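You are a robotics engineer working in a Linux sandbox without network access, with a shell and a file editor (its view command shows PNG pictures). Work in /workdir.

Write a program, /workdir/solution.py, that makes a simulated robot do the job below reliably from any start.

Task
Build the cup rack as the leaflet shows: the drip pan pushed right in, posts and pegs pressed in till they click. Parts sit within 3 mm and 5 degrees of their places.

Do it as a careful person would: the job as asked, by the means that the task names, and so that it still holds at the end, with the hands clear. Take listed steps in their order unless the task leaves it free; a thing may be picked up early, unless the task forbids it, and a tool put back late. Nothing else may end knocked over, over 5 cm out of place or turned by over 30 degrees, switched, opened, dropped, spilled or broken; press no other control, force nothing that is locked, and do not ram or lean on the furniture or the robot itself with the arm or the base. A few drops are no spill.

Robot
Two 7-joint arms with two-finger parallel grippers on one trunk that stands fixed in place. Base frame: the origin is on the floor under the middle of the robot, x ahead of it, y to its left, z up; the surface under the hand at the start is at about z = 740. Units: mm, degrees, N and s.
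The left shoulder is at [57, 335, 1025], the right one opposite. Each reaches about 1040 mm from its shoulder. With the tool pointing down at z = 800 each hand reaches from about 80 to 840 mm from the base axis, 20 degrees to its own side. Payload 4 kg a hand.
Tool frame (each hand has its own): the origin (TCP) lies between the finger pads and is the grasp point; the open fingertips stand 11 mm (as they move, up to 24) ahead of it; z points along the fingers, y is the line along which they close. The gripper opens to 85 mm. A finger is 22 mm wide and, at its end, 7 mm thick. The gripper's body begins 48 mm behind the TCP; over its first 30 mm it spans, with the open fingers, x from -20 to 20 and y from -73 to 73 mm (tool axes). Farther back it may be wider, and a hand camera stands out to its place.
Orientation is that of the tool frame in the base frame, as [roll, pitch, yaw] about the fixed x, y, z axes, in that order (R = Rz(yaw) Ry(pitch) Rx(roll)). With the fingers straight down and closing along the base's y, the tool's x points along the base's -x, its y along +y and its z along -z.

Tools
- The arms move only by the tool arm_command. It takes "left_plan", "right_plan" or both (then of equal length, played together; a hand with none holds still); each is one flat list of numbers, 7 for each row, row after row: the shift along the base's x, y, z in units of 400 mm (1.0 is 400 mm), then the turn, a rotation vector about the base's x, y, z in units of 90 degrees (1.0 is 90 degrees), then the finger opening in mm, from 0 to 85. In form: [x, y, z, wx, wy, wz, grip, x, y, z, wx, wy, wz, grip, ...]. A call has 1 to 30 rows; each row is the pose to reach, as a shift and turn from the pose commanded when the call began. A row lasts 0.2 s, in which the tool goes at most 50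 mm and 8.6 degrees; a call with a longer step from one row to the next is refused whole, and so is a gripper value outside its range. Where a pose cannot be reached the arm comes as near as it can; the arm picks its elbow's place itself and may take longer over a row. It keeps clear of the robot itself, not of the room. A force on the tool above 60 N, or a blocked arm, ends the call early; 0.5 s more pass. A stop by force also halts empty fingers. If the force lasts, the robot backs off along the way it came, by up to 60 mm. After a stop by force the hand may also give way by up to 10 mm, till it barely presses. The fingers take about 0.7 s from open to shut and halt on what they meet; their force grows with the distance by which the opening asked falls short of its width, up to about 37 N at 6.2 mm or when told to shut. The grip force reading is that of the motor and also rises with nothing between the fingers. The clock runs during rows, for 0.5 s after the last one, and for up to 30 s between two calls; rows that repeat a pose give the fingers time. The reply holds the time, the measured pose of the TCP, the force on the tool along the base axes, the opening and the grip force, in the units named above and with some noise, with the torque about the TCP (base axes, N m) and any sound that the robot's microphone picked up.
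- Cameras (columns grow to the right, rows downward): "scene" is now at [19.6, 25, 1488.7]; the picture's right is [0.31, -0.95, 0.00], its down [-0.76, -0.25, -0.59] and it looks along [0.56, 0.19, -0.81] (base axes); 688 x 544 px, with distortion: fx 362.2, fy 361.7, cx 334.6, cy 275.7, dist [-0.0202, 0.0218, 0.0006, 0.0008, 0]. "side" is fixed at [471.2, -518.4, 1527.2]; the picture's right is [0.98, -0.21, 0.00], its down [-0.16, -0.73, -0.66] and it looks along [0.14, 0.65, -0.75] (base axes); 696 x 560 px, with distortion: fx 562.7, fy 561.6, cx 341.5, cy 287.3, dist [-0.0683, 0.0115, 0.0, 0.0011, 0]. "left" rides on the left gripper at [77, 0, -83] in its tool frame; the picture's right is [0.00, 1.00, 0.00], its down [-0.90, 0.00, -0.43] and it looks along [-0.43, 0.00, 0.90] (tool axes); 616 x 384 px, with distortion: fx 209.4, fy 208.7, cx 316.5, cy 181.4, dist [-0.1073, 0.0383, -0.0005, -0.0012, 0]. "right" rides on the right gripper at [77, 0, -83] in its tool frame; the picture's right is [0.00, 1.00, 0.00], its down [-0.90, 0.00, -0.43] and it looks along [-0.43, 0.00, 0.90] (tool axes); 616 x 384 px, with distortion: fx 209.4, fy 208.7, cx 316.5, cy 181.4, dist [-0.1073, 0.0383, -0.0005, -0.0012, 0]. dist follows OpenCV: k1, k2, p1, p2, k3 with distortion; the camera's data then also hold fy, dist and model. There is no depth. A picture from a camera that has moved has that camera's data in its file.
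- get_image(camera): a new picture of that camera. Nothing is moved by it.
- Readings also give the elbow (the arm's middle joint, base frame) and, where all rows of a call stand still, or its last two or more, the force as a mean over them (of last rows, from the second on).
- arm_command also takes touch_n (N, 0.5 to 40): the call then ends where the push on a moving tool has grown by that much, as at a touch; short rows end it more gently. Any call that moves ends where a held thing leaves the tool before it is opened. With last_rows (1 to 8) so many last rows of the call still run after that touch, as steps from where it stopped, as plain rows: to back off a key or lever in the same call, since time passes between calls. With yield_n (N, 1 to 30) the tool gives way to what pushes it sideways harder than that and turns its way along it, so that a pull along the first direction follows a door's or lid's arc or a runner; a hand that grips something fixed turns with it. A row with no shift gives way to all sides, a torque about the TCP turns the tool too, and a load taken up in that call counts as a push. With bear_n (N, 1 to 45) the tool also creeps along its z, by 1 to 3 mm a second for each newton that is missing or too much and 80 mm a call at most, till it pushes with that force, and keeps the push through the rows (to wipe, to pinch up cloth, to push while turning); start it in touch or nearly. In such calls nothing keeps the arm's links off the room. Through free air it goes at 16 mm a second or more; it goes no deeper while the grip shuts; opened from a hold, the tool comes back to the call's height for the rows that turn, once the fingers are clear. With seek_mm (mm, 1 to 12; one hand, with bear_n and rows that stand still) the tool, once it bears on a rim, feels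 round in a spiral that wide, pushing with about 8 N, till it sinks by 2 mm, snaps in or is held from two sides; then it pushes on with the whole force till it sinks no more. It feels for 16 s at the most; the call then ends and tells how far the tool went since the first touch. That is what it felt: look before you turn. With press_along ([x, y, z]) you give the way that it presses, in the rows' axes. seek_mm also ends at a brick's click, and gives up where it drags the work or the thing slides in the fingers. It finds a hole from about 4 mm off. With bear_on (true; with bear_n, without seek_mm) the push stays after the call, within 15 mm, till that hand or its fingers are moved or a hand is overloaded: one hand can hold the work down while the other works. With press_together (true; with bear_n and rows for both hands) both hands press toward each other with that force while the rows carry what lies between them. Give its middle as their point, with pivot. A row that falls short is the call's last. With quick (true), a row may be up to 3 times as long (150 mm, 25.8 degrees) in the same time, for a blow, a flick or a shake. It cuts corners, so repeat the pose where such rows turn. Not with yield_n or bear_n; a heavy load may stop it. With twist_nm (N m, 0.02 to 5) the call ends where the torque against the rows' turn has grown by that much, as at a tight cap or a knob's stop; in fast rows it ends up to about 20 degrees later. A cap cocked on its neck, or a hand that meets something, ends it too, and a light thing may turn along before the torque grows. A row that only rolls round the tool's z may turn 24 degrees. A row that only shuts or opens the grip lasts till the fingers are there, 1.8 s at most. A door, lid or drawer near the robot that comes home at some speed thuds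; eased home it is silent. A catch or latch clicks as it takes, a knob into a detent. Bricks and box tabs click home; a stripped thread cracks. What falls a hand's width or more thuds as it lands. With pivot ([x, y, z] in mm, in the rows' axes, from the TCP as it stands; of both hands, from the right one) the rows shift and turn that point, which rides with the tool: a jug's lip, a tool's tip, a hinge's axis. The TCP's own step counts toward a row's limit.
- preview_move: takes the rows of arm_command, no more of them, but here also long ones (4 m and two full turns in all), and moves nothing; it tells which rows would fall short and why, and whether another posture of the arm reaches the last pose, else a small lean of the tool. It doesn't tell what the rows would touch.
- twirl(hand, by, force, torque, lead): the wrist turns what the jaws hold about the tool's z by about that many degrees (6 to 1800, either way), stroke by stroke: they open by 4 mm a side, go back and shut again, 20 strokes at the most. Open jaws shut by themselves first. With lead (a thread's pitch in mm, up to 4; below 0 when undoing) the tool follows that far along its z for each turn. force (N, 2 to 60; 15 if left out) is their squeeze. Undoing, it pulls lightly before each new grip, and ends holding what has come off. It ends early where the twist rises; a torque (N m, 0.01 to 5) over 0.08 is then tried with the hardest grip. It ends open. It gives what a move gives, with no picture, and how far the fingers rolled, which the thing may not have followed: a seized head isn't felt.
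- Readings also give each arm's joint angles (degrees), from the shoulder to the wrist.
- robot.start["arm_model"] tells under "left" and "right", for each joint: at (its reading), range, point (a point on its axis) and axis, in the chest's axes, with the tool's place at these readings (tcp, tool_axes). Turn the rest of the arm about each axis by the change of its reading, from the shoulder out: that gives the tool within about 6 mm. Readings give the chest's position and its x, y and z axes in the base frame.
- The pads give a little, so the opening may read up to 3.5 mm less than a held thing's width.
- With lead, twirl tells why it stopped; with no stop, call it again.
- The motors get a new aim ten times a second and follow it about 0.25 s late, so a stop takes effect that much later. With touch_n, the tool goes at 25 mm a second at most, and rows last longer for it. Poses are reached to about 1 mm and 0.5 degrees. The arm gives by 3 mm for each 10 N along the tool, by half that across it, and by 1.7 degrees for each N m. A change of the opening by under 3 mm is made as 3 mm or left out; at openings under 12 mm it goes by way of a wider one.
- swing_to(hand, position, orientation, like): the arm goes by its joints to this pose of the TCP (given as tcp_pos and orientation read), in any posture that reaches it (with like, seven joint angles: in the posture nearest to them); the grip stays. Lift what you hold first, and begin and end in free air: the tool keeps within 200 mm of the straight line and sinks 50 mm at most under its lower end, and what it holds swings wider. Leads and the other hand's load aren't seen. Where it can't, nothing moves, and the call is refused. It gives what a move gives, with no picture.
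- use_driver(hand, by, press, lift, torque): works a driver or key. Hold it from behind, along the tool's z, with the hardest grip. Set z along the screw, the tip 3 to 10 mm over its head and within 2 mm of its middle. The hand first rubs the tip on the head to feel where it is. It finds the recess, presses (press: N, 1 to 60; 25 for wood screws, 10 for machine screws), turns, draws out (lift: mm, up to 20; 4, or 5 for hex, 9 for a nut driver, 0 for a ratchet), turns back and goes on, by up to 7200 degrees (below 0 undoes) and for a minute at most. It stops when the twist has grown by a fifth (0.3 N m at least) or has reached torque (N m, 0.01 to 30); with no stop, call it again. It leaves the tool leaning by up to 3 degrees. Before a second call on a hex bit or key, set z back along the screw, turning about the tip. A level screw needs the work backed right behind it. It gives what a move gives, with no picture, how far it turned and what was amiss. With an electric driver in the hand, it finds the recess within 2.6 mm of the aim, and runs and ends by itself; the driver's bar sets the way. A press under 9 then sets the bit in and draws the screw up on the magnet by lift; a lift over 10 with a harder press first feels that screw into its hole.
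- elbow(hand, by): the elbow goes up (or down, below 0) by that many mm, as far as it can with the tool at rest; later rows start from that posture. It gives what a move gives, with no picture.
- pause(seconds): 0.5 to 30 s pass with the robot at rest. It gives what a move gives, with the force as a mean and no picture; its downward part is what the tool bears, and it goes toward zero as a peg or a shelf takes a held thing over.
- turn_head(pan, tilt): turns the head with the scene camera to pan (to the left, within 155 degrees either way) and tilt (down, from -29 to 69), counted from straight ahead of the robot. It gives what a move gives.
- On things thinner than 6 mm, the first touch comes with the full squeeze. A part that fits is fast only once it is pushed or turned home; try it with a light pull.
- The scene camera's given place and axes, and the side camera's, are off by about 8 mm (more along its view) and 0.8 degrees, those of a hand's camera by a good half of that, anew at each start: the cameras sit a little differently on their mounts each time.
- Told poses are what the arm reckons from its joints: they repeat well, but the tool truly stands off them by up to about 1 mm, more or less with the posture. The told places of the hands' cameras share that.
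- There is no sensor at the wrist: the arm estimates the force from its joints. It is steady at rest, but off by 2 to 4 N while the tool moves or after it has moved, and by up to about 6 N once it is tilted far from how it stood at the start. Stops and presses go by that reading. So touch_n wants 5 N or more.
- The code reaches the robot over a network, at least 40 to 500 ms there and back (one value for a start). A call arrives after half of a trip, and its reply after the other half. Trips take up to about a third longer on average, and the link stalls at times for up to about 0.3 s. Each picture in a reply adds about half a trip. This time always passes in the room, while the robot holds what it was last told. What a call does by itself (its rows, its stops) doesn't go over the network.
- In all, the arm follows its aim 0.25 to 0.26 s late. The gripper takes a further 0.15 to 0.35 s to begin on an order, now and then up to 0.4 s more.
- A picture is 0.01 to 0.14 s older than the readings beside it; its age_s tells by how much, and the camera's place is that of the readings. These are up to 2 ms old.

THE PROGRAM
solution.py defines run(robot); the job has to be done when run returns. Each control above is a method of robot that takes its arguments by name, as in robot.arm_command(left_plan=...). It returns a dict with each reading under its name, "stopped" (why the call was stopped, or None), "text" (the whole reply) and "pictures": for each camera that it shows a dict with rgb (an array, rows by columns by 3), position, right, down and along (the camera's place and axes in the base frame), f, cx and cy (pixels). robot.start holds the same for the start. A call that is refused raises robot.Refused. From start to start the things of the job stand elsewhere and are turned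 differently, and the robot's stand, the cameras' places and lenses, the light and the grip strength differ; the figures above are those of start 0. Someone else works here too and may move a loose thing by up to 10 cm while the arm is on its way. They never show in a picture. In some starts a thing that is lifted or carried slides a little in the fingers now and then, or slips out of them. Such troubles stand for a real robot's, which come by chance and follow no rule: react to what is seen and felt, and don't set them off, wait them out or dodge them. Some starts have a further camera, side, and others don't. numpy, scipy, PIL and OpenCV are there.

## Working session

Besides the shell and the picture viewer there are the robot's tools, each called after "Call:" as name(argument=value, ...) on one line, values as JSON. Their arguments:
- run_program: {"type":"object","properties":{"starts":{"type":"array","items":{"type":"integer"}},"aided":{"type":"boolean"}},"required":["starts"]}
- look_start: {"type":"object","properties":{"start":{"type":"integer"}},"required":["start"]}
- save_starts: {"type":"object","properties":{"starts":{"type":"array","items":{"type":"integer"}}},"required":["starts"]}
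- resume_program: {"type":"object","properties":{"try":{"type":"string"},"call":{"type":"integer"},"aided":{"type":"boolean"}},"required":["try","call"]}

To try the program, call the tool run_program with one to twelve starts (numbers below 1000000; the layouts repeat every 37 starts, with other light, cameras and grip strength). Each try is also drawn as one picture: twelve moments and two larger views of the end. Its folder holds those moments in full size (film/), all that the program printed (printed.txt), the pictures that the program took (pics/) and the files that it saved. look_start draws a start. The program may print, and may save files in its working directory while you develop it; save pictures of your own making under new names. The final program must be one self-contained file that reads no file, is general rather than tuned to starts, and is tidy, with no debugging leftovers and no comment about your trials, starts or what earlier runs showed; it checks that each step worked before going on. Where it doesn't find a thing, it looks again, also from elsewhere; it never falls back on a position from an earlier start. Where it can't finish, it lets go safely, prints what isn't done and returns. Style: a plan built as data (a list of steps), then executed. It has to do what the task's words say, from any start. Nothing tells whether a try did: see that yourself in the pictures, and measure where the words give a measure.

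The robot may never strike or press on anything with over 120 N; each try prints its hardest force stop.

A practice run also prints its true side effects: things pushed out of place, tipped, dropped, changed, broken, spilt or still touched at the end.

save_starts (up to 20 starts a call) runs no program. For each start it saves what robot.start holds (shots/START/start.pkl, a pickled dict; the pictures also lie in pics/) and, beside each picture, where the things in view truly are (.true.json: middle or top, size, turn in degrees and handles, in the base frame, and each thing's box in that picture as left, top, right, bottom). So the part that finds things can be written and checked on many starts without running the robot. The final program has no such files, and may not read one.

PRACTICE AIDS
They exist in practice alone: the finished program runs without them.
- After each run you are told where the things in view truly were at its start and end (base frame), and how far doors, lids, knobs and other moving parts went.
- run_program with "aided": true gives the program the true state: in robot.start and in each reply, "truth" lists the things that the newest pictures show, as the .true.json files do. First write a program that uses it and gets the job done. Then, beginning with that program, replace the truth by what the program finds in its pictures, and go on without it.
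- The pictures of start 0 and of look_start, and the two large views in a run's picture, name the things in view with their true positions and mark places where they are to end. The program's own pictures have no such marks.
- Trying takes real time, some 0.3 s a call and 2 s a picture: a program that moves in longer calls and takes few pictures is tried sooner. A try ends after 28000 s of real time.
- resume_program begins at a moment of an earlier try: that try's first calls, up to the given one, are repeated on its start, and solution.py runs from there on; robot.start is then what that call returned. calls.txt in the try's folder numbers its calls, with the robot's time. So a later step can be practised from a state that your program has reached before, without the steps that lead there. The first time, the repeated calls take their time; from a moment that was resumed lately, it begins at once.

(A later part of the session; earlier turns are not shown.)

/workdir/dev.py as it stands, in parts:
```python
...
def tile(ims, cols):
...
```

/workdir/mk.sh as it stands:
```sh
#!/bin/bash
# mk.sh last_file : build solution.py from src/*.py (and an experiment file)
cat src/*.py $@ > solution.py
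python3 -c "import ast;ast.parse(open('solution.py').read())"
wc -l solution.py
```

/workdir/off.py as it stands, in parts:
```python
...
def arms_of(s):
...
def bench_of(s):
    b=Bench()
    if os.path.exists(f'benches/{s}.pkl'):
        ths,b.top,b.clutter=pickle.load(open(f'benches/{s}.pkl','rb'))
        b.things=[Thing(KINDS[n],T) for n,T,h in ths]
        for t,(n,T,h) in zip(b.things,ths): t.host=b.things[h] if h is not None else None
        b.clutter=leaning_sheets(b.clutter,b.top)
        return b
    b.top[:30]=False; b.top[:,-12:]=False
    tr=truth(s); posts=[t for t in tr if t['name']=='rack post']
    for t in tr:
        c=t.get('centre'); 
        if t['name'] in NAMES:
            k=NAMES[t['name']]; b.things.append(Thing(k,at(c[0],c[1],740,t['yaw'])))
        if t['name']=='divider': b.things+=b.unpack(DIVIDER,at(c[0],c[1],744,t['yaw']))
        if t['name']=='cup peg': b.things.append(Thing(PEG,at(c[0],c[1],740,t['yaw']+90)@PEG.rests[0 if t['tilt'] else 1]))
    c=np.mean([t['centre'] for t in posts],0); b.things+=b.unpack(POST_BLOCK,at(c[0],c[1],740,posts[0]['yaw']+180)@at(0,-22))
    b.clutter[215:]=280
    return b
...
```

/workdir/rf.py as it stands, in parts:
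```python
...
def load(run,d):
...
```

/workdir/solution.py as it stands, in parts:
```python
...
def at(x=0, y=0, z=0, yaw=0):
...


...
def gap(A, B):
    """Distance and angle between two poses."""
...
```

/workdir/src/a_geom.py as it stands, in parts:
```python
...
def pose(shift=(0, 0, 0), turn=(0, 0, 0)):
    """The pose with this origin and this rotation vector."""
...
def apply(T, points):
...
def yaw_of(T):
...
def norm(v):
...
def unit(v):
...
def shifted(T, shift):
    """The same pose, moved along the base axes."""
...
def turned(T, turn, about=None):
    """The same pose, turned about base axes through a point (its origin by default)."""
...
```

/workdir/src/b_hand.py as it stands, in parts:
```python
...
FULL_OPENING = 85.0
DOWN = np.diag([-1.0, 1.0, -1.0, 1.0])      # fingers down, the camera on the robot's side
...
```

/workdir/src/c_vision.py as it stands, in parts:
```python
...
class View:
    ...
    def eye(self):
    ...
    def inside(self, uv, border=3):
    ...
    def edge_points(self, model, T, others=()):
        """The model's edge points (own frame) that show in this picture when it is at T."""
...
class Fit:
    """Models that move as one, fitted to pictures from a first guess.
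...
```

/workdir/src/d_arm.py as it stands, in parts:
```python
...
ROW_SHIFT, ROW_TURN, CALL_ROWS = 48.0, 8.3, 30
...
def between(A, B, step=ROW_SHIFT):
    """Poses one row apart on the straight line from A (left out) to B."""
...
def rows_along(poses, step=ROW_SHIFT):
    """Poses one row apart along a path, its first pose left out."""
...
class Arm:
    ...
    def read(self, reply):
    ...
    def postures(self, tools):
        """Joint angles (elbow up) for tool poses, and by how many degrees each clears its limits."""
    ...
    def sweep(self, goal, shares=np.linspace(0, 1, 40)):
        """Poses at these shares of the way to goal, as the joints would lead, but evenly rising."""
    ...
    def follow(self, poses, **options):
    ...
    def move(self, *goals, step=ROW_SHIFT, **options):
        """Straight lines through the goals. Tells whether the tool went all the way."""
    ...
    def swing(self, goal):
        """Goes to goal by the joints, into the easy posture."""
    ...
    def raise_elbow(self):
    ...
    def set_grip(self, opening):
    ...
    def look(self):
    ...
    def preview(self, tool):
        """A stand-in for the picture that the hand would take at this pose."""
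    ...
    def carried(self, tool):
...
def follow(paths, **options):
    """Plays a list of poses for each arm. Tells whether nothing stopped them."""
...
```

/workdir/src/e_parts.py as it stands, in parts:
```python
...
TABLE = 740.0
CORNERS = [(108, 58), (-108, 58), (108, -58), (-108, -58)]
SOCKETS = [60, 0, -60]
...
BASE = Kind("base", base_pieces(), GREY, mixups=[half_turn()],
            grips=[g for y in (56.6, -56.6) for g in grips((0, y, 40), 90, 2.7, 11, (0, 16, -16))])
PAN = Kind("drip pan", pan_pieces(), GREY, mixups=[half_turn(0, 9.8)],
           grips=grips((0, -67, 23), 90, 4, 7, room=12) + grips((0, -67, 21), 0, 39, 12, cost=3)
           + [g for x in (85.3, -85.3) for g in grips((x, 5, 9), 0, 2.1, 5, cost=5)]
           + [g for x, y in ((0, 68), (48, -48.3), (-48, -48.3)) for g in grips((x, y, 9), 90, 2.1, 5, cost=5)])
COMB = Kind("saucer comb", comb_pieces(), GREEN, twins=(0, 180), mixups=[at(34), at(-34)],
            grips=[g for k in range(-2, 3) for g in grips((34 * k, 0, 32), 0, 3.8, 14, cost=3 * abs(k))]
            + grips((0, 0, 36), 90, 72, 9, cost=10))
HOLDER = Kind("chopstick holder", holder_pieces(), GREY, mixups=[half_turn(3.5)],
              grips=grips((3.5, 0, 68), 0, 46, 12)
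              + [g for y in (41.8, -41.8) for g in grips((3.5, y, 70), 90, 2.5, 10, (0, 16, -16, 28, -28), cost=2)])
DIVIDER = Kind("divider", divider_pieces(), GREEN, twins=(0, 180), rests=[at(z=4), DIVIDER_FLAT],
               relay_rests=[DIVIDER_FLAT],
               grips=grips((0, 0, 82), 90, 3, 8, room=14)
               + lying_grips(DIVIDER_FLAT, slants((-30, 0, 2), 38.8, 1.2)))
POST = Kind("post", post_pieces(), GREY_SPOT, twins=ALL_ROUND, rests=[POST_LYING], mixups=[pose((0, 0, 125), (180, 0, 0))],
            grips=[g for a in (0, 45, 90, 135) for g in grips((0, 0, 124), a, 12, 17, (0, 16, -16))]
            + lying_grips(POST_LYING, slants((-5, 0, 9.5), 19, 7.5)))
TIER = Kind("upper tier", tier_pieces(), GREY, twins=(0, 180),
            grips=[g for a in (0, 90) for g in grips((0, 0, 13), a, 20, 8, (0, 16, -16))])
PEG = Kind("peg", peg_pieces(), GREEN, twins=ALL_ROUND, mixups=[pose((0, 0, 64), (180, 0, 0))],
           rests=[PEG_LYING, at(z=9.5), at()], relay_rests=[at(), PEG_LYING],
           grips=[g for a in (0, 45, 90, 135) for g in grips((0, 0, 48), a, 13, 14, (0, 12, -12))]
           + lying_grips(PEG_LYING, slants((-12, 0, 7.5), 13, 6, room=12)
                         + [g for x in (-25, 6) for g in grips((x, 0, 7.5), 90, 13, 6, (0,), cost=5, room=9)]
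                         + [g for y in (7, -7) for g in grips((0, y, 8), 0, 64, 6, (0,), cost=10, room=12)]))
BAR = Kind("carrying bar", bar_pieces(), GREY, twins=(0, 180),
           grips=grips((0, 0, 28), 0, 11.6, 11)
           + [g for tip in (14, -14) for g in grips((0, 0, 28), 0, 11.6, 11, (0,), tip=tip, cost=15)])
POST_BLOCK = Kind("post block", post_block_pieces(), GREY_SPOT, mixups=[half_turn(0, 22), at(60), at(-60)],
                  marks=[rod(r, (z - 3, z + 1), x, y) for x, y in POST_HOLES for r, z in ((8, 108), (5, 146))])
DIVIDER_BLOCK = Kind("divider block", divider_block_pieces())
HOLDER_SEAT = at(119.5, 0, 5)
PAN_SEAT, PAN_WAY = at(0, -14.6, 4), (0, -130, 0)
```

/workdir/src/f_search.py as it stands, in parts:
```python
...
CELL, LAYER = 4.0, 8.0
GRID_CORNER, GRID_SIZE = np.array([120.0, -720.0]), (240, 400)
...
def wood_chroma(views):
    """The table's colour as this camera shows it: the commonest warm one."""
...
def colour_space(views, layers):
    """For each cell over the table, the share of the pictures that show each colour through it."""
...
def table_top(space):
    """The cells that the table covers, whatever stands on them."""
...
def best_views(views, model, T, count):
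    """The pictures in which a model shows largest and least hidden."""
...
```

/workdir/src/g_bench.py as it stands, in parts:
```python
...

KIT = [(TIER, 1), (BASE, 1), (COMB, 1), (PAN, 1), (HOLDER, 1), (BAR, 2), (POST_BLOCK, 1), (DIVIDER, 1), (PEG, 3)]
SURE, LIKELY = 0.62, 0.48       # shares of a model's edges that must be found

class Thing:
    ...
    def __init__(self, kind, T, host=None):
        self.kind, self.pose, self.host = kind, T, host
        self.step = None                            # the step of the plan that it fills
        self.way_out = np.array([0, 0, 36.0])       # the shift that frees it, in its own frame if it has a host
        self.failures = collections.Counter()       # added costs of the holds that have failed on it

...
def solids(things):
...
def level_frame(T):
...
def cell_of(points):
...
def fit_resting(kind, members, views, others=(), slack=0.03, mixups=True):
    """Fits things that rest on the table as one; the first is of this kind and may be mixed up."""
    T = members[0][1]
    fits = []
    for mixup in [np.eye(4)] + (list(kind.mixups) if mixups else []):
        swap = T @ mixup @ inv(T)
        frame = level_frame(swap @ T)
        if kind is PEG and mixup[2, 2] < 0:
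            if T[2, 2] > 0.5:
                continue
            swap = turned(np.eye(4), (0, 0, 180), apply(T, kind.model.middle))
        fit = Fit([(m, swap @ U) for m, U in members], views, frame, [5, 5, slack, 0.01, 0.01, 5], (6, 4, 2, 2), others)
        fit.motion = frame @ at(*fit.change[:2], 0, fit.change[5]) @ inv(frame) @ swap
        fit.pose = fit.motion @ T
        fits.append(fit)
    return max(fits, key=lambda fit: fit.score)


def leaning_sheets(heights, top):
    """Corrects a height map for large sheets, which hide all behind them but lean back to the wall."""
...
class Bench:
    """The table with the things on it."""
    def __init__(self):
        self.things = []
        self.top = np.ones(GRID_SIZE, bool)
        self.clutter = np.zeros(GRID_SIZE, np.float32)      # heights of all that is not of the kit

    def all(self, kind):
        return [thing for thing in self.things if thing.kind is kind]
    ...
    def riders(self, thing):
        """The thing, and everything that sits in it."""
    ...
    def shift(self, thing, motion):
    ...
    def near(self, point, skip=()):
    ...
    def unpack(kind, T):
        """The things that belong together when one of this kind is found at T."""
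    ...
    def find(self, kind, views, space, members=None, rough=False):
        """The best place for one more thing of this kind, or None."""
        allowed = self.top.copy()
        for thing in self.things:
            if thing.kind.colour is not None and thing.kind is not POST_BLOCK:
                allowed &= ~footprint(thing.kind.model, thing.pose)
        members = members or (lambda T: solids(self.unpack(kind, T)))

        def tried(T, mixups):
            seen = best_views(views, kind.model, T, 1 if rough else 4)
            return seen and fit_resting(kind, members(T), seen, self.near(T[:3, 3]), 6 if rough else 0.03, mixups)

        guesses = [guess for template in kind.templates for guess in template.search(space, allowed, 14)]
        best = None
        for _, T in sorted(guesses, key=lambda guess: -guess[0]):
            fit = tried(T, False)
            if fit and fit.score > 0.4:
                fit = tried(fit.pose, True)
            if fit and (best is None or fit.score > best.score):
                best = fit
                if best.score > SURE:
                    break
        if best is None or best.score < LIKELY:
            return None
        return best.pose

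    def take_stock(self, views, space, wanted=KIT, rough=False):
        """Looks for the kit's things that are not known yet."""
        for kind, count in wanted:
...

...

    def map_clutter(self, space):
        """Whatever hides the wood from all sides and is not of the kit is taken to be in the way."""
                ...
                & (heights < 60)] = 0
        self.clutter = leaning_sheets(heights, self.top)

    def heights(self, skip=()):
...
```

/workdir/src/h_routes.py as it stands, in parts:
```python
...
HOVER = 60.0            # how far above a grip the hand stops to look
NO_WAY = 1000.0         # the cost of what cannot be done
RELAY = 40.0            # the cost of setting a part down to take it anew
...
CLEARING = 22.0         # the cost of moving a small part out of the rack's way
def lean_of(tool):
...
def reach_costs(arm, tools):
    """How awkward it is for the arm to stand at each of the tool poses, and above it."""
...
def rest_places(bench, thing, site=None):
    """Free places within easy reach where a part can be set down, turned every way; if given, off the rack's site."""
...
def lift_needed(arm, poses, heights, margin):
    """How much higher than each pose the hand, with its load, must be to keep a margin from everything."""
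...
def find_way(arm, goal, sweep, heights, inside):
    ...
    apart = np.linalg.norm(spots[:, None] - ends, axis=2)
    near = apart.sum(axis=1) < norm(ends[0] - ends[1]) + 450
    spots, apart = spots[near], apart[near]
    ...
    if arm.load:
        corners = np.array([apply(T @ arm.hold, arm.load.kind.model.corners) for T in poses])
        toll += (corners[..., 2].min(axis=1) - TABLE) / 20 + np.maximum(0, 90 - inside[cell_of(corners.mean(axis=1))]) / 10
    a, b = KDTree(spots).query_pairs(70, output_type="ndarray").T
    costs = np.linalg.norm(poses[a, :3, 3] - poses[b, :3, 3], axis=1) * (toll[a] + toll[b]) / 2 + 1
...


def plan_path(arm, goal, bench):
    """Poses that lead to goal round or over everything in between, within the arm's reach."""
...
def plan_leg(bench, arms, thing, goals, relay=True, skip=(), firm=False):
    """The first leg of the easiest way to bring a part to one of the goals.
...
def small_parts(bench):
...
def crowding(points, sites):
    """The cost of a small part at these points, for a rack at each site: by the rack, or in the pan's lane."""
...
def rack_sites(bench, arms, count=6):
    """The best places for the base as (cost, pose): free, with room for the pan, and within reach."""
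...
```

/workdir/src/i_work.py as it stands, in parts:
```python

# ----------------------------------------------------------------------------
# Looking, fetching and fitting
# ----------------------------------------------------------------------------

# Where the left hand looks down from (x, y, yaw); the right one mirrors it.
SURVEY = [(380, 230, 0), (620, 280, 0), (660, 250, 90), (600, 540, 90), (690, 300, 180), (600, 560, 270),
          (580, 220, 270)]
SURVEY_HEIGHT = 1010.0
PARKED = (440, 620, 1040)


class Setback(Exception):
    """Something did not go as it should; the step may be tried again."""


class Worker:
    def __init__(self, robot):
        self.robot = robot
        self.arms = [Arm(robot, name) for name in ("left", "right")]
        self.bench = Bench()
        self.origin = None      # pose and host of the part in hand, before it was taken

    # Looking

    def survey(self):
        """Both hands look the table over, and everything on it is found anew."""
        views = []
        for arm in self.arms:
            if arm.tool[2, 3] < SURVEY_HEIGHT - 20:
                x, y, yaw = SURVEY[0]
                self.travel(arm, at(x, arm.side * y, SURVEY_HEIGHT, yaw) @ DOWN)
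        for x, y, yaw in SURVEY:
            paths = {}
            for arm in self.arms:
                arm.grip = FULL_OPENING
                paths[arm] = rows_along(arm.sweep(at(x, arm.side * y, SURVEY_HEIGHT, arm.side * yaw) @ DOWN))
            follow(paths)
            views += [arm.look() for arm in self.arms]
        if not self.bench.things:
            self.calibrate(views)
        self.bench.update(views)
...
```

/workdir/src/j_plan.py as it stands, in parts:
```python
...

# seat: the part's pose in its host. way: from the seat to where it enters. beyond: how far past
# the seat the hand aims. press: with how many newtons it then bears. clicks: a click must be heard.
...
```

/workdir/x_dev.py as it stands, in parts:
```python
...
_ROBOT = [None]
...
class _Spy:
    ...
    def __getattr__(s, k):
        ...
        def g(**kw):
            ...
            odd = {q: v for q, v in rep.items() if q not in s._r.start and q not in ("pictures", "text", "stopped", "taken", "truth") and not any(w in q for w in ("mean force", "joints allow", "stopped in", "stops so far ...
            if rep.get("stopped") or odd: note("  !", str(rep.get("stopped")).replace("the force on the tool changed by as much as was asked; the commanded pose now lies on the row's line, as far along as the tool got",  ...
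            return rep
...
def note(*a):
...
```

```bash
cd /workdir && python3 - <<'E'
def sub(p, a, b, n=1):
    s=open(p).read(); assert s.count(a)>=1,(p,a[:60]); open(p,'w').write(s.replace(a,b) if n==0 else s.replace(a,b,n))
def cut(p, a, z, b):
    s=open(p).read(); i=s.index(a); j=s.index(z,i) if z else len(s); open(p,'w').write(s[:i]+b+s[j:])
p='src/g_bench.py'
sub(p,'''KIT = [(TIER, 1), (BASE, 1), (COMB, 1), (PAN, 1), (HOLDER, 1), (BAR, 2), (POST_BLOCK, 1), (DIVIDER, 1), (PEG, 3)]
''','''KIT = {TIER: 1, BASE: 1, COMB: 1, PAN: 1, HOLDER: 1, BAR: 2, POST_BLOCK: 1, DIVIDER: 1, PEG: 3, POST: 4}
''')
sub(p,'''        self.step = None                            # the step of the plan that it fills
''','''        self.step, self.seat = None, None           # the step that it was put in for, and its place in the host
        self.home = False                           # whether it sits in that place
''')
sub(p,'''        frame = level_frame(swap @ T)
        if kind is PEG and mixup[2, 2] < 0:
            if T[2, 2] > 0.5:
                continue
            swap = turned(np.eye(4), (0, 0, 180), apply(T, kind.model.middle))
''','''        if mixup[2, 2] < 0:         # end for end: a lying rod is turned on the table
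            if T[2, 2] > 0.5:
                continue
            swap = turned(np.eye(4), (0, 0, 180), apply(T, mixup[:3, 3] / 2))
        frame = level_frame(swap @ T @ pose(kind.model.middle))
''')
sub(p,'''        self.things = []
        self.top = np.ones(GRID_SIZE, bool)
        self.clutter = np.zeros(GRID_SIZE, np.float32)      # heights of all that is not of the kit
''','''        self.things = []
        self.missing = []                                   # things that are no longer where they were
        self.top = np.ones(GRID_SIZE, bool)
        self.clutter = np.full(GRID_SIZE, 400, np.float32)  # heights of all that is not of the kit
''')
sub(p,'''            if thing.kind.colour is not None and thing.kind is not POST_BLOCK:
''','''            if thing.kind not in (POST_BLOCK, DIVIDER_BLOCK):
''')
cut(p,'    def take_stock','    def map_clutter','''    def lacking(self):
        return [kind for kind, count in KIT.items() if len(self.all(kind)) < count]

    def take_stock(self, views, space, wanted=KIT, rough=False):
        """Looks for the kit's things that are not known yet."""
        for kind in wanted:
            while kind in self.lacking():
                T = self.find(kind, views, space, rough=rough)
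                if T is None:
                    break
                self.things += self.unpack(kind, T)
                note("found", kind.name, T[:3, 3], yaw_of(T), T[2, :3])

    def measure(self, thing, views, others=()):
        """Fits a thing that sits in a host. One that is not home yet may be anywhere on its way in."""
        starts, spread = [thing.pose], [0.4, 0.4, 0.04, 0.4, 0.4, 0.4]
        if thing.step and not thing.home:
            way, (play, swivel) = np.array(thing.step.way), thing.step.play
            starts = [thing.host.pose @ pose(out * unit(way)) @ thing.seat for out in np.arange(0, norm(way), 6)]
            spread = [*np.where(way, 2, [play, play, 0.04]), swivel, swivel, swivel]
        others = self.near(thing.pose[:3, 3], self.riders(thing)) + list(others)
        fits = [Fit([(thing.kind.model, T)], views, T @ pose(thing.kind.model.middle), spread, (4, 3, 2, 2), others)
                for T in starts]
        fits[0].score += 0.03
        best = max(fits, key=lambda fit: fit.score)
        note("  measure", thing.kind.name, best.score, fits.index(best), best.change)
        return best

    def update(self, views):
        """Checks that the known things are still there, and looks for all others."""
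        space = colour_space(views, 36)
        self.top = table_top(space)
        for root in [thing for thing in self.things if not thing.host]:
            group = self.group(root)
            seen = best_views(views, root.kind.model, root.pose, 4)
            fit = seen and fit_resting(root.kind, solids(group), seen, self.near(root.pose[:3, 3], group), mixups=False)
            note("check", root.kind.name, fit and fit.score, fit and fit.change)
            if fit and fit.score > SURE:
                self.shift(root, fit.motion)
                continue
            self.things = [thing for thing in self.things if thing not in group]
            if root.kind in (BASE, POST_BLOCK):
                T = self.find(root.kind, views, space, lambda T: [(m, T @ inv(root.pose) @ U) for m, U in solids(group)])
                self.things += group
                if T is not None:
                    self.shift(root, T @ inv(root.pose))
            else:
                self.missing.append(root)
        doubtful = [thing for thing in self.things + self.missing if thing.host and not thing.home]
        self.things, self.missing = ([t for t in things if t not in doubtful] for things in (self.things, self.missing))
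        for thing in doubtful:
            if thing.kind in self.lacking() and thing.host in self.things:
                fit = self.measure(thing, best_views(views, thing.kind.model, thing.pose, 4))
                (self.things if fit.score > LIKELY else self.missing).append(thing)
                if fit.score > LIKELY:
                    thing.pose = fit.pose
        self.take_stock(views, space)
        self.missing = [thing for thing in self.missing if thing.kind in self.lacking()]
        self.map_clutter(space)

''')
sub(p,"        self.clutter = leaning_sheets(heights, self.top)","        self.clutter = np.minimum(self.clutter, leaning_sheets(heights, self.top))")

p='src/i_work.py'
open(p,'w').write('''
# ----------------------------------------------------------------------------
# Looking, fetching and fitting
# ----------------------------------------------------------------------------

# Where the left hand looks down from (x, y, yaw); the right one mirrors it.
SURVEY = [(380, 230, 0), (620, 280, 0), (660, 250, 90), (600, 540, 90), (690, 300, 180), (600, 560, 270),
          (580, 220, 270)]
SURVEY_HEIGHT = 1010.0
PARKED = (440, 620, 1040)
TOLERANCE = 2.3, 4.5        # how far (mm, degrees) a part may be seen off its seat


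class Setback(Exception):
    """Something did not go as it should; the step may be tried again."""


class Worker:
    def __init__(self, robot):
        self.robot = robot
        self.arms = [Arm(robot, name) for name in ("left", "right")]
        self.bench = Bench()
        self.origin = None          # pose and host of the part in hand, before it was taken
        self.dropped_at = None
        self.chance = np.random.default_rng(0)

    # Looking

    def survey(self):
        """Both hands look the table over, and everything on it is found anew."""
        views = []
        for arm in self.arms:
            if self.bench.things and arm.tool[2, 3] < SURVEY_HEIGHT - 20:
                x, y, yaw = SURVEY[0]
                self.travel(arm, at(x, arm.side * y, SURVEY_HEIGHT, yaw) @ DOWN)
        for x, y, yaw in SURVEY:
            paths = {}
            for arm in self.arms:
                arm.grip = FULL_OPENING
                paths[arm] = rows_along(arm.sweep(at(x, arm.side * y, SURVEY_HEIGHT, arm.side * yaw) @ DOWN))
            follow(paths)
            views += [arm.look() for arm in self.arms]
        if not self.bench.things:
            self.calibrate(views)
        self.bench.update(views)
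        if self.bench.lacking():
            self.bench.update(views + self.look_round())

    def look_round(self):
        """Close pictures from several sides of a place where something that is lacking may be."""
        spots = [thing.pose[:2, 3] for thing in self.bench.missing] + [self.chance.uniform((400, -300), (850, 550))]
        spot = spots[self.chance.integers(len(spots))] if self.dropped_at is None else self.dropped_at[:2]
        note("look round", spot, [k.name for k in self.bench.lacking()])
        arm, views, self.dropped_at = min(self.arms, key=lambda arm: norm(spot - arm.pivots[1, :2])), [], None
        self.make_way(arm)
        for yaw in self.chance.uniform(0, 72) + np.arange(0, 360, 72):
            poses = np.array([at(*spot, TABLE + 110, yaw) @ pose((-back, 0, 0), (0, -lean, 0)) @ DOWN
                              for back in (40, 110, 180) for lean in (0, 20)])
            lifts = np.maximum(0, lift_needed(arm, poses, self.bench.heights(), 40))
            poses[:, 2, 3] += lifts
            costs = reach_costs(arm, poses) + lifts / 10 + np.linalg.norm(poses[:, :2, 3] - spot, axis=1) / 30
            if costs.min() < NO_WAY:
                self.travel(arm, poses[costs.argmin()])
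                views.append(arm.look())
        return views

    def calibrate(self, views):
        for arm in self.arms:
            arm.wood = wood_chroma([view for view in views if view.arm is arm])
        rough, space = Bench(), colour_space(views, 12)
        rough.top = table_top(space)
        rough.take_stock(views, space, list(KIT)[:5], rough=True)
        if rough.things:
            calibrate(views, solids(rough.things))

    def in_sight(self, arm, thing, tool):
        """How much of a thing's edges the hand's camera would see from this pose."""
        view, others = arm.preview(tool), self.bench.near(thing.pose[:3, 3], [thing, arm.load]) + arm.carried(tool)
        points = apply(thing.pose, view.edge_points(thing.kind.model, thing.pose, others)[0])
        return np.minimum(1, 200 / np.linalg.norm(points - view.eye, axis=1)).sum()

    def vantage(self, arm, thing, tool):
        """A free pose near this one from which the hand's camera sees the thing well."""
        poses = np.array([shifted(tool, (r * np.cos(a), r * np.sin(a), 25 + r / 3))
                          for r, ways in ((0, 1), (80, 6), (160, 8)) for a in np.linspace(0, 2 * np.pi, ways, False)])
        poses[1:, 2, 3] += np.maximum(0, lift_needed(arm, poses[1:], self.bench.heights([arm.load]), 25))
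        worth = np.array([self.in_sight(arm, thing, T) for T in poses]) * (reach_costs(arm, poses) < NO_WAY)
        note("vantage", worth[0], worth.max())
        return poses[0] if worth[0] >= min(150, 0.6 * worth.max()) else poses[worth.argmax()]

    def locate(self, thing, view):
        """Corrects the place of a thing's group on the table from a new picture. Tells by how much."""
        group, before = self.bench.group(thing), thing.pose
        members = solids([thing] + [t for t in group if t is not thing])
        others = self.bench.near(thing.pose[:3, 3], group + [view.arm.load]) + view.arm.carried(view.tool)
        fit = fit_resting(thing.kind, members, [view], others, mixups=False)
        note("locate", thing.kind.name, fit.score, fit.change)
        if fit.score < LIKELY:
            raise Setback(f"the {thing.kind.name} is not where it was")
        self.bench.shift(thing.root, fit.motion)
        if thing.host:
            fit = self.bench.measure(thing, [view], view.arm.carried(view.tool))
            if fit.score < 0.4:
                raise Setback(f"the {thing.kind.name} is not in the {thing.host.kind.name}")
            self.bench.shift(thing, fit.pose @ inv(thing.pose))
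        return gap(before, thing.pose)[0]

    def check_load(self, arm, view):
        """Measures how the part sits in the fingers; it may have slid down in them."""
        thing, T = arm.load, view.tool @ arm.hold
        fit = Fit([(thing.kind.model, T)], [view], view.tool, [0.1, 0.1, 0.02, 0.3, 1, 0.1])
        down = unit(view.tool[2, :3] * [-1, 0, -1]) @ view.tool[:3, :3].T
        slid = max((Fit([(thing.kind.model, shifted(T, by * down))], [view], view.tool, [3, 0.3, 3, 0.5, 3, 0.5])
                    for by in (0, 6, 12)), key=lambda fit: fit.score)
        note("hold", thing.kind.name, fit.score, fit.change, slid.score, (inv(view.tool) @ slid.pose - arm.hold)[:3, 3], slid.change[3:], arm.opening)
        if slid.score > fit.score + 0.08:
            fit = slid
        if fit.score < 0.42:
            raise Setback(f"the {thing.kind.name} is not in the fingers as it should be")
        arm.hold = inv(view.tool) @ fit.pose
        self.bench.shift(thing, fit.pose @ inv(thing.pose))

    # Moving

    def travel(self, arm, goal):
        """Goes to goal round or over everything that stands in between."""
        for attempt in range(3):
            arm.raise_elbow()
            if attempt == 2:
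                arm.swing(shifted(arm.tool, (0, 0, 50)))
            arm.follow(rows_along(plan_path(arm, goal, self.bench), 36 if arm.load else ROW_SHIFT))
            note("travel", arm.name, goal[:3, 3], gap(arm.tool, goal), arm.joints)
            self.expect_load(arm)
            if max(gap(arm.tool, goal)) < 4:
                return
            if arm.reply["stopped"]:
                break
        raise Setback(f"the {arm.name} hand does not get to its place")

    def expect_load(self, arm):
        if arm.load and arm.slipped:
            self.dropped_at = apply(arm.tool @ arm.hold, arm.load.kind.model.middle)
            note("DROP", arm.load.kind.name, (arm.tool @ arm.hold)[:3, 3], self.origin[0][:3, 3])
            raise Setback(f"the {arm.load.kind.name} has slipped out of the fingers")

    def make_way(self, arm=None):
        """Takes the other hand aside."""
        for other in self.arms:
            x, y, z = PARKED
            goal = at(x, other.side * y, z, other.side * 90) @ DOWN
            if other is not arm and gap(other.tool, goal)[0] > 20:
                self.travel(other, goal)

    def lower(self, arm, goal, touch=8):
        """Goes the last bit gently. Tells how far short of goal it touched.

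        The force reading wavers in motion, so a touch counts only where a second go gets no farther.
        """
        way = unit(goal[:3, 3] - arm.tool[:3, 3])
        short = (goal - arm.tool)[:3, 3] @ way
        for go in range(4):
            nearly = shifted(goal, -way * min(6, short / 2))
            arm.follow(between(arm.tool, nearly, 5) + between(nearly, goal, 2), touch_n=touch + 2 * go)
            note("lower", goal[:3, 3] - arm.tool[:3, 3], arm.force)
            self.expect_load(arm)
            before, short = short, (goal - arm.tool)[:3, 3] @ way
            if not arm.reply["stopped"] or short < 3 or go and before - short < 2:
                break
        return short

    # Handling

    def take(self, arm, thing, grip):
        """Closes the fingers on a part."""
        self.make_way(arm)
        arm.grip = grip.opening
        for _ in range(3):
            self.travel(arm, shifted(thing.pose @ grip.pose, (0, 0, HOVER)))
            if self.locate(thing, arm.look()) < 6:
                break
        goal = thing.pose @ grip.pose
        arm.move(shifted(goal, (0, 0, 35)))
        thing.failures[arm, grip] += 10
        if self.lower(arm, goal) < 3:
            arm.set_grip(0)
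            note("grip", arm.opening, arm.force, arm.reply[arm.name + "_finger_force"])
        if not -5 < arm.opening - grip.width < 3:
            self.withdraw(arm, grip.opening)
            raise Setback(f"the fingers do not get hold of the {thing.kind.name}")
        self.origin = thing.pose, thing.host
        arm.load, arm.hold, arm.slipped, arm.clicked = thing, grip.hold, False, False

    def lift(self, arm):
        thing = arm.load
        way_out = thing.pose[:3, :3] @ thing.way_out if thing.host else (0, 0, 22)
        thing.host, thing.step = None, None
        arm.move(shifted(arm.tool, way_out), step=12)
        self.expect_load(arm)
        self.check_load(arm, arm.look())

    def withdraw(self, arm, opening):
        arm.set_grip(opening)
        arm.move(shifted(arm.tool, (0, 0, HOVER)), step=15)

    def let_go(self, arm, opening, place, host=None):
        thing, arm.load = arm.load, None
        self.bench.shift(thing, place @ inv(thing.pose))
        thing.host = host
        self.withdraw(arm, opening)

    def bring(self, leg, place):
        """Sets a part down at another place on the table."""
        arm, thing = leg.arm, leg.thing
        self.take(arm, thing, leg.grip)
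        self.lift(arm)
        self.travel(arm, shifted(place @ inv(arm.hold), (0, 0, 16)))
        self.check_load(arm, arm.look())
        self.lower(arm, shifted(place @ inv(arm.hold), (0, 0, -1)), 5)
        self.let_go(arm, leg.grip.opening, place)
        thing.failures.clear()
        self.locate(thing, arm.look())

    def enter(self, arm, grip, step, host, seat):
        """Brings the part in hand to the mouth of its seat, and lets it in as far as it goes lightly."""
        depth, stop = norm(step.way), 0 if grip.firm else step.loose

        def tool_at(out):
            return host.pose @ pose(out * unit(step.way) + (0, 0, step.hover)) @ seat @ inv(arm.hold)

        self.travel(arm, self.vantage(arm, host, tool_at(depth)))
        view = arm.look()
        self.check_load(arm, view)
        self.locate(host, view)
        if gap(arm.tool, tool_at(depth))[0] > 40:
            self.travel(arm, shifted(tool_at(depth), (0, 0, 25)))
        for _ in range(3):
            self.lower(arm, tool_at(depth))
            view = arm.look()
            self.check_load(arm, view)
            if self.in_sight(arm, host, view.tool) > 100:
                self.locate(host, view)
            arm.move(tool_at(depth))
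            inward = -host.pose[:3, :3] @ unit(step.way)
            if self.lower(arm, tool_at(stop - step.beyond)) > (depth - stop) / 2.3 and grip.firm:
                arm.follow([arm.tool] * 3, bear_n=10, seek_mm=4, press_along=inward.tolist())
            short = (tool_at(stop) - arm.tool)[:3, 3] @ inward
            note("enter", short, tool_at(stop)[:3, 3] - arm.tool[:3, 3], arm.force, arm.clicked)
            if arm.clicked or short < (depth - stop) / 2.3:
                return
            arm.move(shifted(arm.tool, -inward * (depth - stop - short)), step=10)
        raise Setback(f"the {step.kind.name} does not go in")

    def press(self, arm, step, host):
        inward = (-host.pose[:3, :3] @ unit(step.way)).tolist()
        if step.press:
            arm.follow([arm.tool] * 8, bear_n=step.press, press_along=inward)
        if step.clicks and not arm.clicked:
            arm.follow([arm.tool] * 10, bear_n=42, press_along=inward)
        note("press", arm.force, arm.clicked)

    def fit_in(self, leg, step, host, seat):
        """Puts a part into its seat, or pushes on one that is on its way in, and checks where it sits."""
        arm, thing, grip = leg.arm, leg.thing, leg.grip
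        self.take(arm, thing, grip)
        if thing.step is step:
            self.lower(arm, host.pose @ pose(-(step.beyond + 0.5) * unit(step.way)) @ seat @ inv(arm.hold))
        else:
            self.lift(arm)
            self.enter(arm, grip, step, host, seat)
        if grip.firm:
            self.press(arm, step, host)
        thing.step, thing.seat, thing.way_out = step, seat, seat[:3, :3].T @ step.way
        thing.home = step.clicks and arm.clicked
        self.let_go(arm, grip.opening, host.pose @ seat, host)
        view = arm.look()
        self.locate(host, view)
        self.judge(thing, view)

    def judge(self, thing, view):
        """Measures whether a part is home; one that sits askew is no longer taken to be on its way in."""
        fit, step = self.bench.measure(thing, [view]), thing.step
        if fit.score < 0.4:
            thing.home = False
            raise Setback(f"the {thing.kind.name} is not in its seat")
        self.bench.shift(thing, fit.pose @ inv(thing.pose))
        middle, seated = thing.kind.model.middle, inv(thing.host.pose) @ thing.pose
        miss = apply(seated, middle) - apply(thing.seat, middle)
        note("seated", thing.kind.name, fit.score, miss, gap(seated, thing.seat)[1])
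        if norm(np.cross(miss, unit(step.way))) > TOLERANCE[0] or gap(seated, thing.seat)[1] > TOLERANCE[1]:
            thing.step = step if thing.home else None
        elif miss @ unit(step.way) < TOLERANCE[0] and not step.clicks:
            thing.home = True
            self.bench.shift(thing, pose(-(miss @ unit(step.way)) * thing.host.pose[:3, :3] @ unit(step.way)))

    def recover(self):
        """Empties the hands; a part that is still held goes back to where it was."""
        for arm in self.arms:
            if arm.load:
                (place, host), thing = self.origin, arm.load
                try:
                    if not arm.slipped and not thing.host:
                        way_out = place[:3, :3] @ thing.way_out if host else (0, 0, 16)
                        self.travel(arm, shifted(place @ inv(arm.hold), way_out))
                        if self.lower(arm, place @ inv(arm.hold), 5) > 8 and host:
                            arm.follow([arm.tool] * 3, bear_n=10, seek_mm=4, press_along=(-unit(way_out)).tolist())
                finally:
                    self.let_go(arm, min(FULL_OPENING, arm.opening + 16), place, host)

    # Steps

    def is_done(self, step):
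        return any(thing.step is step and thing.home for thing in self.bench.things)

    def plan(self, step):
        """The easiest next leg for a step, with the host and the seats that it may lead to."""
        host = self.bench.all(step.host)[0]
        for thing in self.bench.all(step.kind):
            if thing.step is step:
                leg = plan_leg(self.bench, self.arms, thing, [[host.pose @ thing.seat]], relay=False, firm=True)
                if leg.cost < NO_WAY and thing.pushes < 2:
                    thing.pushes += 1
                    return leg, host, [thing.seat]
                thing.step, thing.pushes = None, 0
        things = [thing for thing in self.bench.all(step.kind) if not thing.step]
        things = [thing for thing in things if thing.host is host] or things
        if not things:
            raise Setback(f"no {step.kind.name} is to be seen")
        seats = [step.seat @ twin for twin in step.kind.twins]
        goals = [[host.pose @ pose(out * unit(step.way)) @ seat for out in (norm(step.way), step.loose, 0)] for seat in seats]
        legs = [plan_leg(self.bench, self.arms, thing, goals, relay=False) for thing in things]
        if min(leg.cost for leg in legs) > RELAY:
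            legs = [plan_leg(self.bench, self.arms, thing, goals) for thing in things]
        return min(legs, key=lambda leg: leg.cost), host, seats

    def place_base(self, step):
        """Clears a site for the rack and sets the base there."""
        if not self.bench.all(BASE):
            raise Setback("no base is to be seen")
        base, small = self.bench.all(BASE)[0], small_parts(self.bench)
        sites = [(cost + plan_leg(self.bench, self.arms, base, [[site]], False, small).cost, site)
                 for cost, site in rack_sites(self.bench, self.arms)]
        if not sites:
            raise Setback("there is no room for the rack")
        cost, site = min(sites, key=lambda entry: entry[0])
        note("site", cost, site[:2, 3], yaw_of(site))
        for thing in small:
            if crowding(apply(thing.pose, thing.kind.model.corners[::4]), site[None])[0] > CLEARING:
                places = rest_places(self.bench, thing, site)
                leg = plan_leg(self.bench, self.arms, thing, [[place] for place in places], False)
                note("clear", thing.kind.name, leg.cost)
                if leg.cost < NO_WAY:
                    self.bring(leg, places[leg.goal])
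        if gap(site, base.pose)[0] > 0.1:
            leg = plan_leg(self.bench, self.arms, base, [[site]], False)
            if leg.cost >= NO_WAY:
                raise Setback("there is no way to bring the base to a free site")
            self.bring(leg, site)
        base.step, base.home = step, True

    def do(self, step):
        if step.host is None:
            return self.place_base(step)
        for _ in range(6):
            leg, host, seats = self.plan(step)
            note("leg", step.kind.name, leg.cost, leg.arm.name, leg.grip.pose[:3, 3], lean_of(leg.thing.pose @ leg.grip.pose), leg.goal)
            if leg.cost >= NO_WAY:
                break
            if leg.place is None:
                self.fit_in(leg, step, host, seats[leg.goal])
            else:
                self.bring(leg, leg.place)
            if self.is_done(step):
                return
        raise Setback(f"there is no way to bring the {step.kind.name} to its place")
''')
sub('src/g_bench.py','''        self.home = False                           # whether it sits in that place
''','''        self.home, self.pushes = False, 0           # whether it sits in that place; how often it was pushed on
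''')
p='src/j_plan.py'
cut(p,'# seat: the part',None,'''# seat: the part's pose in its host. way: from the seat to where it enters. play: how far (mm, degrees)
# it can sit off its line. loose: how far short of the seat it stands by itself. hover: how high over
# its line it is led. beyond: how far past the seat the hand aims. press: with how many newtons it then
# bears. clicks: a click must be heard.
Step = collections.namedtuple("Step", "kind host seat way play loose hover beyond press clicks",
                              defaults=(None, None, None, (0.3, 0.3), 0, 0, 0, 0, False))

PLAN = [
    Step(BASE),
    Step(PAN, BASE, PAN_SEAT, PAN_WAY, play=(1.5, 0.5), hover=3.5, beyond=3),
    Step(COMB, BASE, at(0, 0, 28), (0, 0, 33), play=(1, 0.5), beyond=0.5),
    Step(HOLDER, BASE, HOLDER_SEAT, (0, 0, 27), play=(1.2, 1.5), beyond=0.5),
    Step(DIVIDER, HOLDER, at(3.5, 0, 4), (0, 0, 82), loose=35),
    *[Step(POST, BASE, at(x, y, 36), (0, 0, 26), loose=4, press=30, clicks=True) for x, y in CORNERS],
    Step(TIER, BASE, at(0, 0, 141), (0, 0, 45), press=10),
    *[Step(PEG, TIER, at(x, 0, 6), (0, 0, 20), loose=4, press=25, clicks=True) for x in SOCKETS],
    *[Step(BAR, TIER, at(x, 0, 24), (0, 0, 21), press=20) for x in (108, -108)],
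]
TRIES = 8       # for each step


def run(robot):
    worker, setbacks, surveyed = Worker(robot), collections.Counter(), False
    while True:
        index = next((k for k, step in enumerate(PLAN) if not worker.is_done(step)), None)
        if index is None or setbacks[index] >= TRIES:
            break
        try:
            if surveyed:
                worker.do(PLAN[index])
            else:
                worker.recover()
                worker.survey()
            surveyed = True
        except (Setback, robot.Refused) as setback:
            note("SETBACK", setback)
            setbacks[index] += 1
            surveyed = False
    try:
        worker.recover()
        worker.make_way()
    except (Setback, robot.Refused) as setback:
        print(f"While clearing the hands: {setback}")
    for step in PLAN:
        if not worker.is_done(step):
            print(f"Not done: {step.kind.name}")
''')
# dev
s=open('x_dev.py').read()
s=s.replace('''            if rep.get("stopped") or odd: note''','''            if k == "elbow": odd = None
            if rep.get("stopped") or odd: note''')
s+='''
_upd = Bench.update
def _upd2(self, views):
    _upd(self, views)
    with open(f"bench{_ROBOT[0].n}.pkl", "wb") as f:
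        _pickle.dump(([(t.kind.name, t.pose, self.things.index(t.host) if t.host in self.things else None) for t in self.things], self.top, self.clutter,
                      [(v.number, v.arm.name, v.camera, v.tool, v.opening, v.arm.wood) for v in views]), f)
Bench.update = _upd2
'''
open('x_dev.py','w').write(s)
E
cat > t12.py <<'E'
from off import *
G=src('a_geom','b_hand','c_vision','d_arm','e_parts','f_search','g_bench','h_routes','i_work','j_plan'); 
import off; off.__dict__.update(G); globals().update(G)
off.NAMES={'cup rack base':BASE,'upper tier':TIER,'drip pan':PAN,'chopstick holder':HOLDER,'saucer comb':COMB,'carrying bar':BAR}
off.KINDS={k.name:k for k in (BASE,PAN,COMB,HOLDER,DIVIDER,POST,TIER,PEG,BAR,POST_BLOCK,DIVIDER_BLOCK)}
G['note']=lambda *a:None
class W(Worker):
    def __init__(s,k,paths=False): s.arms=arms_of(k); s.bench=bench_of(k); s.out=[]; s.paths=[] if paths else None
    def go(s,arm,goal):
        if s.paths is not None:
            t=time.time(); P=np.array(plan_path(arm,goal,s.bench)); s.paths.append((arm.load and arm.load.kind.name,P,s.bench.heights([arm.load]),time.time()-t,arm.postures(P)[1].min(), arm.load and np.array([apply(T@arm.hold,arm.load.kind.model.corners)[:,2].min()-740 for T in P])))
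        arm.tool=goal; arm.joints=arm.postures([goal])[0][0]
    def pick(s,leg):
        arm,thing,grip=leg.arm,leg.thing,leg.grip
        for o in s.arms:
            if o is not arm: o.tool=at(440,o.side*620,1040,o.side*90)@DOWN; o.joints=o.postures([o.tool])[0][0]
        arm.grip=arm.opening=grip.opening; s.go(arm,shifted(thing.pose@grip.pose,(0,0,60))); arm.opening=grip.width; arm.grip=0
        arm.tool=shifted(thing.pose@grip.pose,(0,0,36 if thing.host else 22))
        arm.load,arm.hold=thing,grip.hold; thing.host=None; s.out.append(f'{thing.kind.name.split()[-1][:4]}:{arm.name[0]}{lean_of(thing.pose@grip.pose):.0f}')
    def bring(s,leg,place):
        s.pick(leg); s.go(leg.arm,shifted(place@inv(leg.arm.hold),(0,0,16))); leg.thing.pose=place; s.out[-1]+='>'; leg.arm.load=None; leg.arm.tool=shifted(leg.arm.tool,(0,0,44))
    def fit_in(s,leg,step,host,seat):
        t=leg.thing; again=t.step is step
        if not again: s.pick(leg); s.go(leg.arm,shifted(host.pose@pose(step.way)@seat@inv(leg.arm.hold),(0,0,25))); leg.arm.load=None
        t.pose=host.pose@seat; t.host=host; t.step=step; t.seat=seat; t.home=leg.grip.firm; leg.arm.tool=shifted(t.pose@leg.grip.pose,(0,0,60))
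        s.out[-1]+=f'+{leg.cost:.0f}' if again else f'/{lean_of(t.pose@leg.grip.pose):.0f}({leg.cost:.0f})'
    def play(s):
        for st in PLAN:
            try: s.do(st)
            except Setback as e: s.out.append('FAIL '+str(e)); break
        return s
if __name__=='__main__':
  for k in map(int,sys.argv[1:]):
    t=time.time(); w=W(k).play()
    print(k,f'{time.time()-t:.0f}s',' '.join(w.out),flush=True)
E
sed -i 's/    b.top\[:30\]=False; /    b.clutter[:]=0; b.top[:30]=False; /' off.py
cat > t14.py <<'E'
from t12 import *
k=int(sys.argv[1]); w=W(k,True).play(); print(' '.join(w.out)); ims=[]
for name,P,h,t,ease,low in w.paths:
    print(f'{(name or "-")[-4:]} {t:.1f}s e{ease:.0f}',end=' | ')
    if not name: continue
    im=np.zeros((*GRID_SIZE,3),np.uint8); im[w.bench.top]=60; im[h>0]=np.clip(110+h[h>0]/2,0,255)[:,None]
    for T,z in zip(P,low):
        c=((T[:2,3]-GRID_CORNER)/CELL)[::-1].astype(int); cv2.circle(im,tuple(map(int,c)),2,tuple(map(int,cv2.applyColorMap(np.uint8([[min(255,z*1.3)]]),cv2.COLORMAP_JET)[0,0])),-1)
    im=im[::-1,::-1][10:,30:340].copy(); cv2.putText(im,f'{name} {low.max():.0f}',(3,14),0,.5,(0,255,255),1); ims.append(im)
cv2.imwrite('v/a.png',tile(ims,5))
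E
time python3 t14.py 4
```

```text
peg:r0> base:l16> pan:r0/0(34) comb:l16/16(30) hold:r16/16(26) divi:l16/16(5) post:r0/0(0) post:r0/0(0) post:r0/0(0) post:r0/0(0) tier:l0/0(0) peg:r32/61(45)+0 peg:r32/61(51)+0 peg:r0> peg:l45/48(35)+0 bar:r0/0(0) bar:l0/0(0)
- 0.3s e3 | peg 0.3s e28 | - 0.4s e30 | base 0.3s e23 | - 0.3s e29 |  pan 0.3s e26 | - 0.4s e1 | comb 0.3s e7 | - 0.4s e3 | lder 0.4s e-0 | - 0.3s e27 | ider 0.3s e23 | - 0.3s e32 | post 0.3s e32 | - 0.3s e32 | post 0.2s e34 | - 0.2s e33 | post 0.3s e14 | - 0.3s e25 | post 0.3s e21 | - 0.3s e29 | tier 0.3s e26 | - 0.3s e11 | peg 0.3s e10 | - 0.2s e4 | peg 0.2s e4 | - 0.3s e25 | peg 0.3s e19 | - 0.3s e23 | peg 0.3s e23 | - 0.3s e28 |  bar 0.3s e26 | - 0.3s e28 |  bar 0.3s e24 | 
real	0m53.212s
user	1m5.308s
sys	0m0.708s
```

View /workdir/v/a.png

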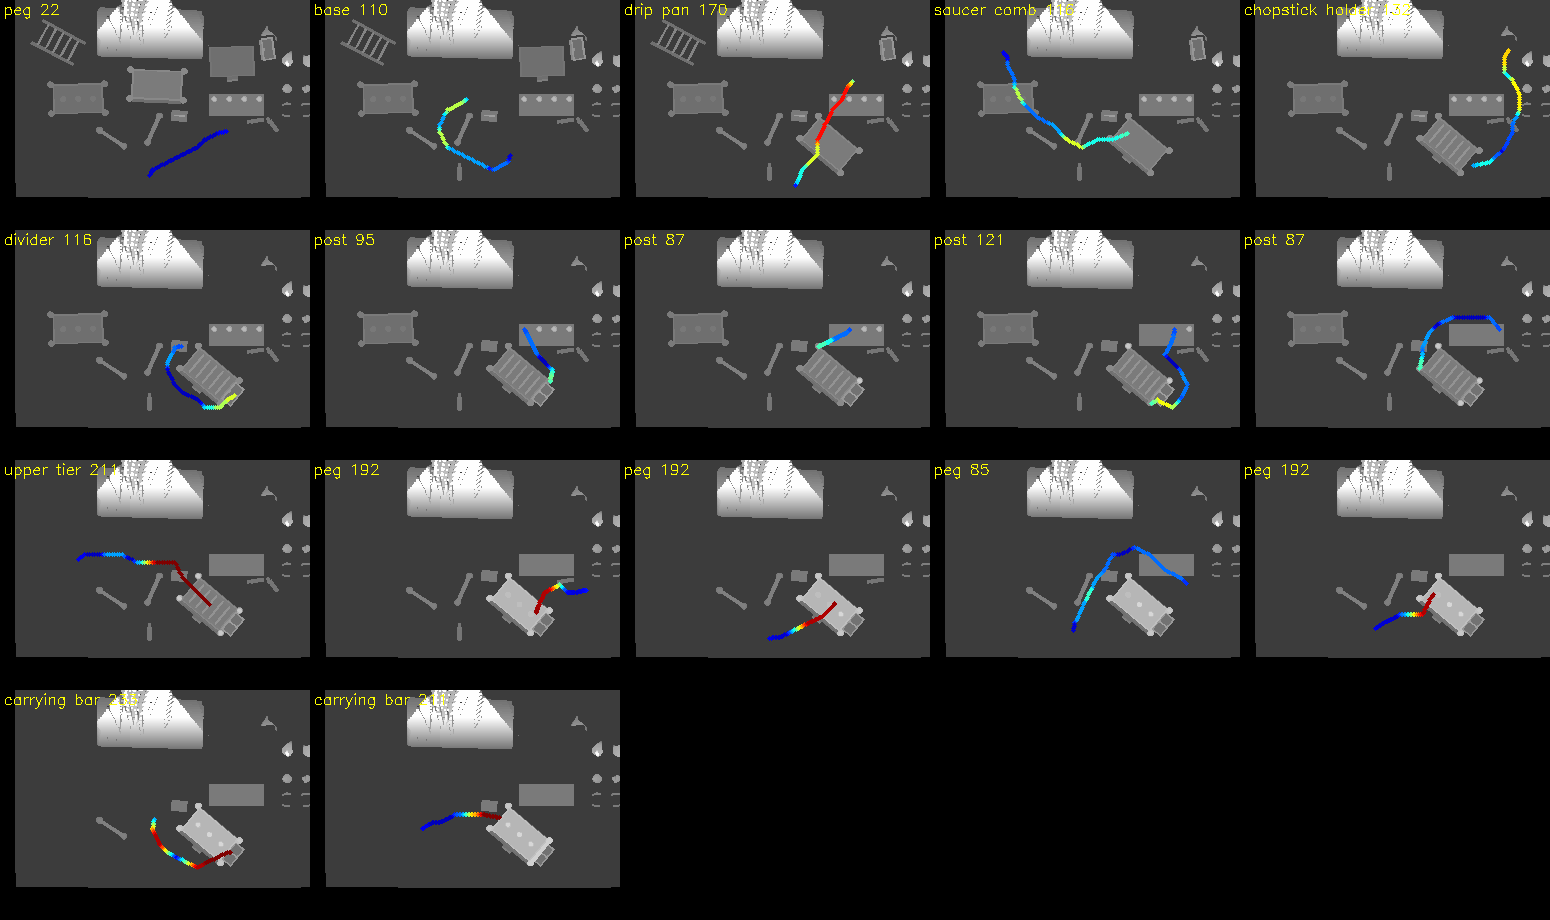

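```bash
cd /workdir && python3 - <<'E'
p='src/h_routes.py'; s=open(p).read()
a='''        toll += (corners[..., 2].min(axis=1) - TABLE) / 20 + np.maximum(0, 90 - inside[cell_of(corners.mean(axis=1))]) / 10
'''
b='''        middles = cell_of(corners.mean(axis=1))
        toll += (corners[..., 2].min(axis=1) - TABLE) / 20 + cv2.blur(heights, (15, 15))[middles] / 5
        toll += np.maximum(0, 90 - inside[middles]) / 10
'''
assert a in s; s=s.replace(a,b).replace("ends[1]) + 450","ends[1]) + 600"); open(p,'w').write(s)
E
(python3 t12.py 8 & python3 t12.py 18; wait); ./mk.sh x_dev.py
```

```text
18 9s bar:l0> base:l16> pan:r0> pan:l16/16(7) comb:l16/16(1) FAIL there is no way to bring the chopstick holder to its place
8 33s peg:l0> base:r16> pan:r0/0(72) comb:l32/32(31) hold:r16/16(1) divi:l16/16(6) post:r0/0(0) post:r0/0(0) post:r0/0(0) post:l0/0(0) tier:l0/0(0) peg:l45/48(35)+0 peg:l45/48(42)+0 peg:r32/61(54)+0 bar:l0/0(0) bar:l14/14(31)
1895 solution.py
```

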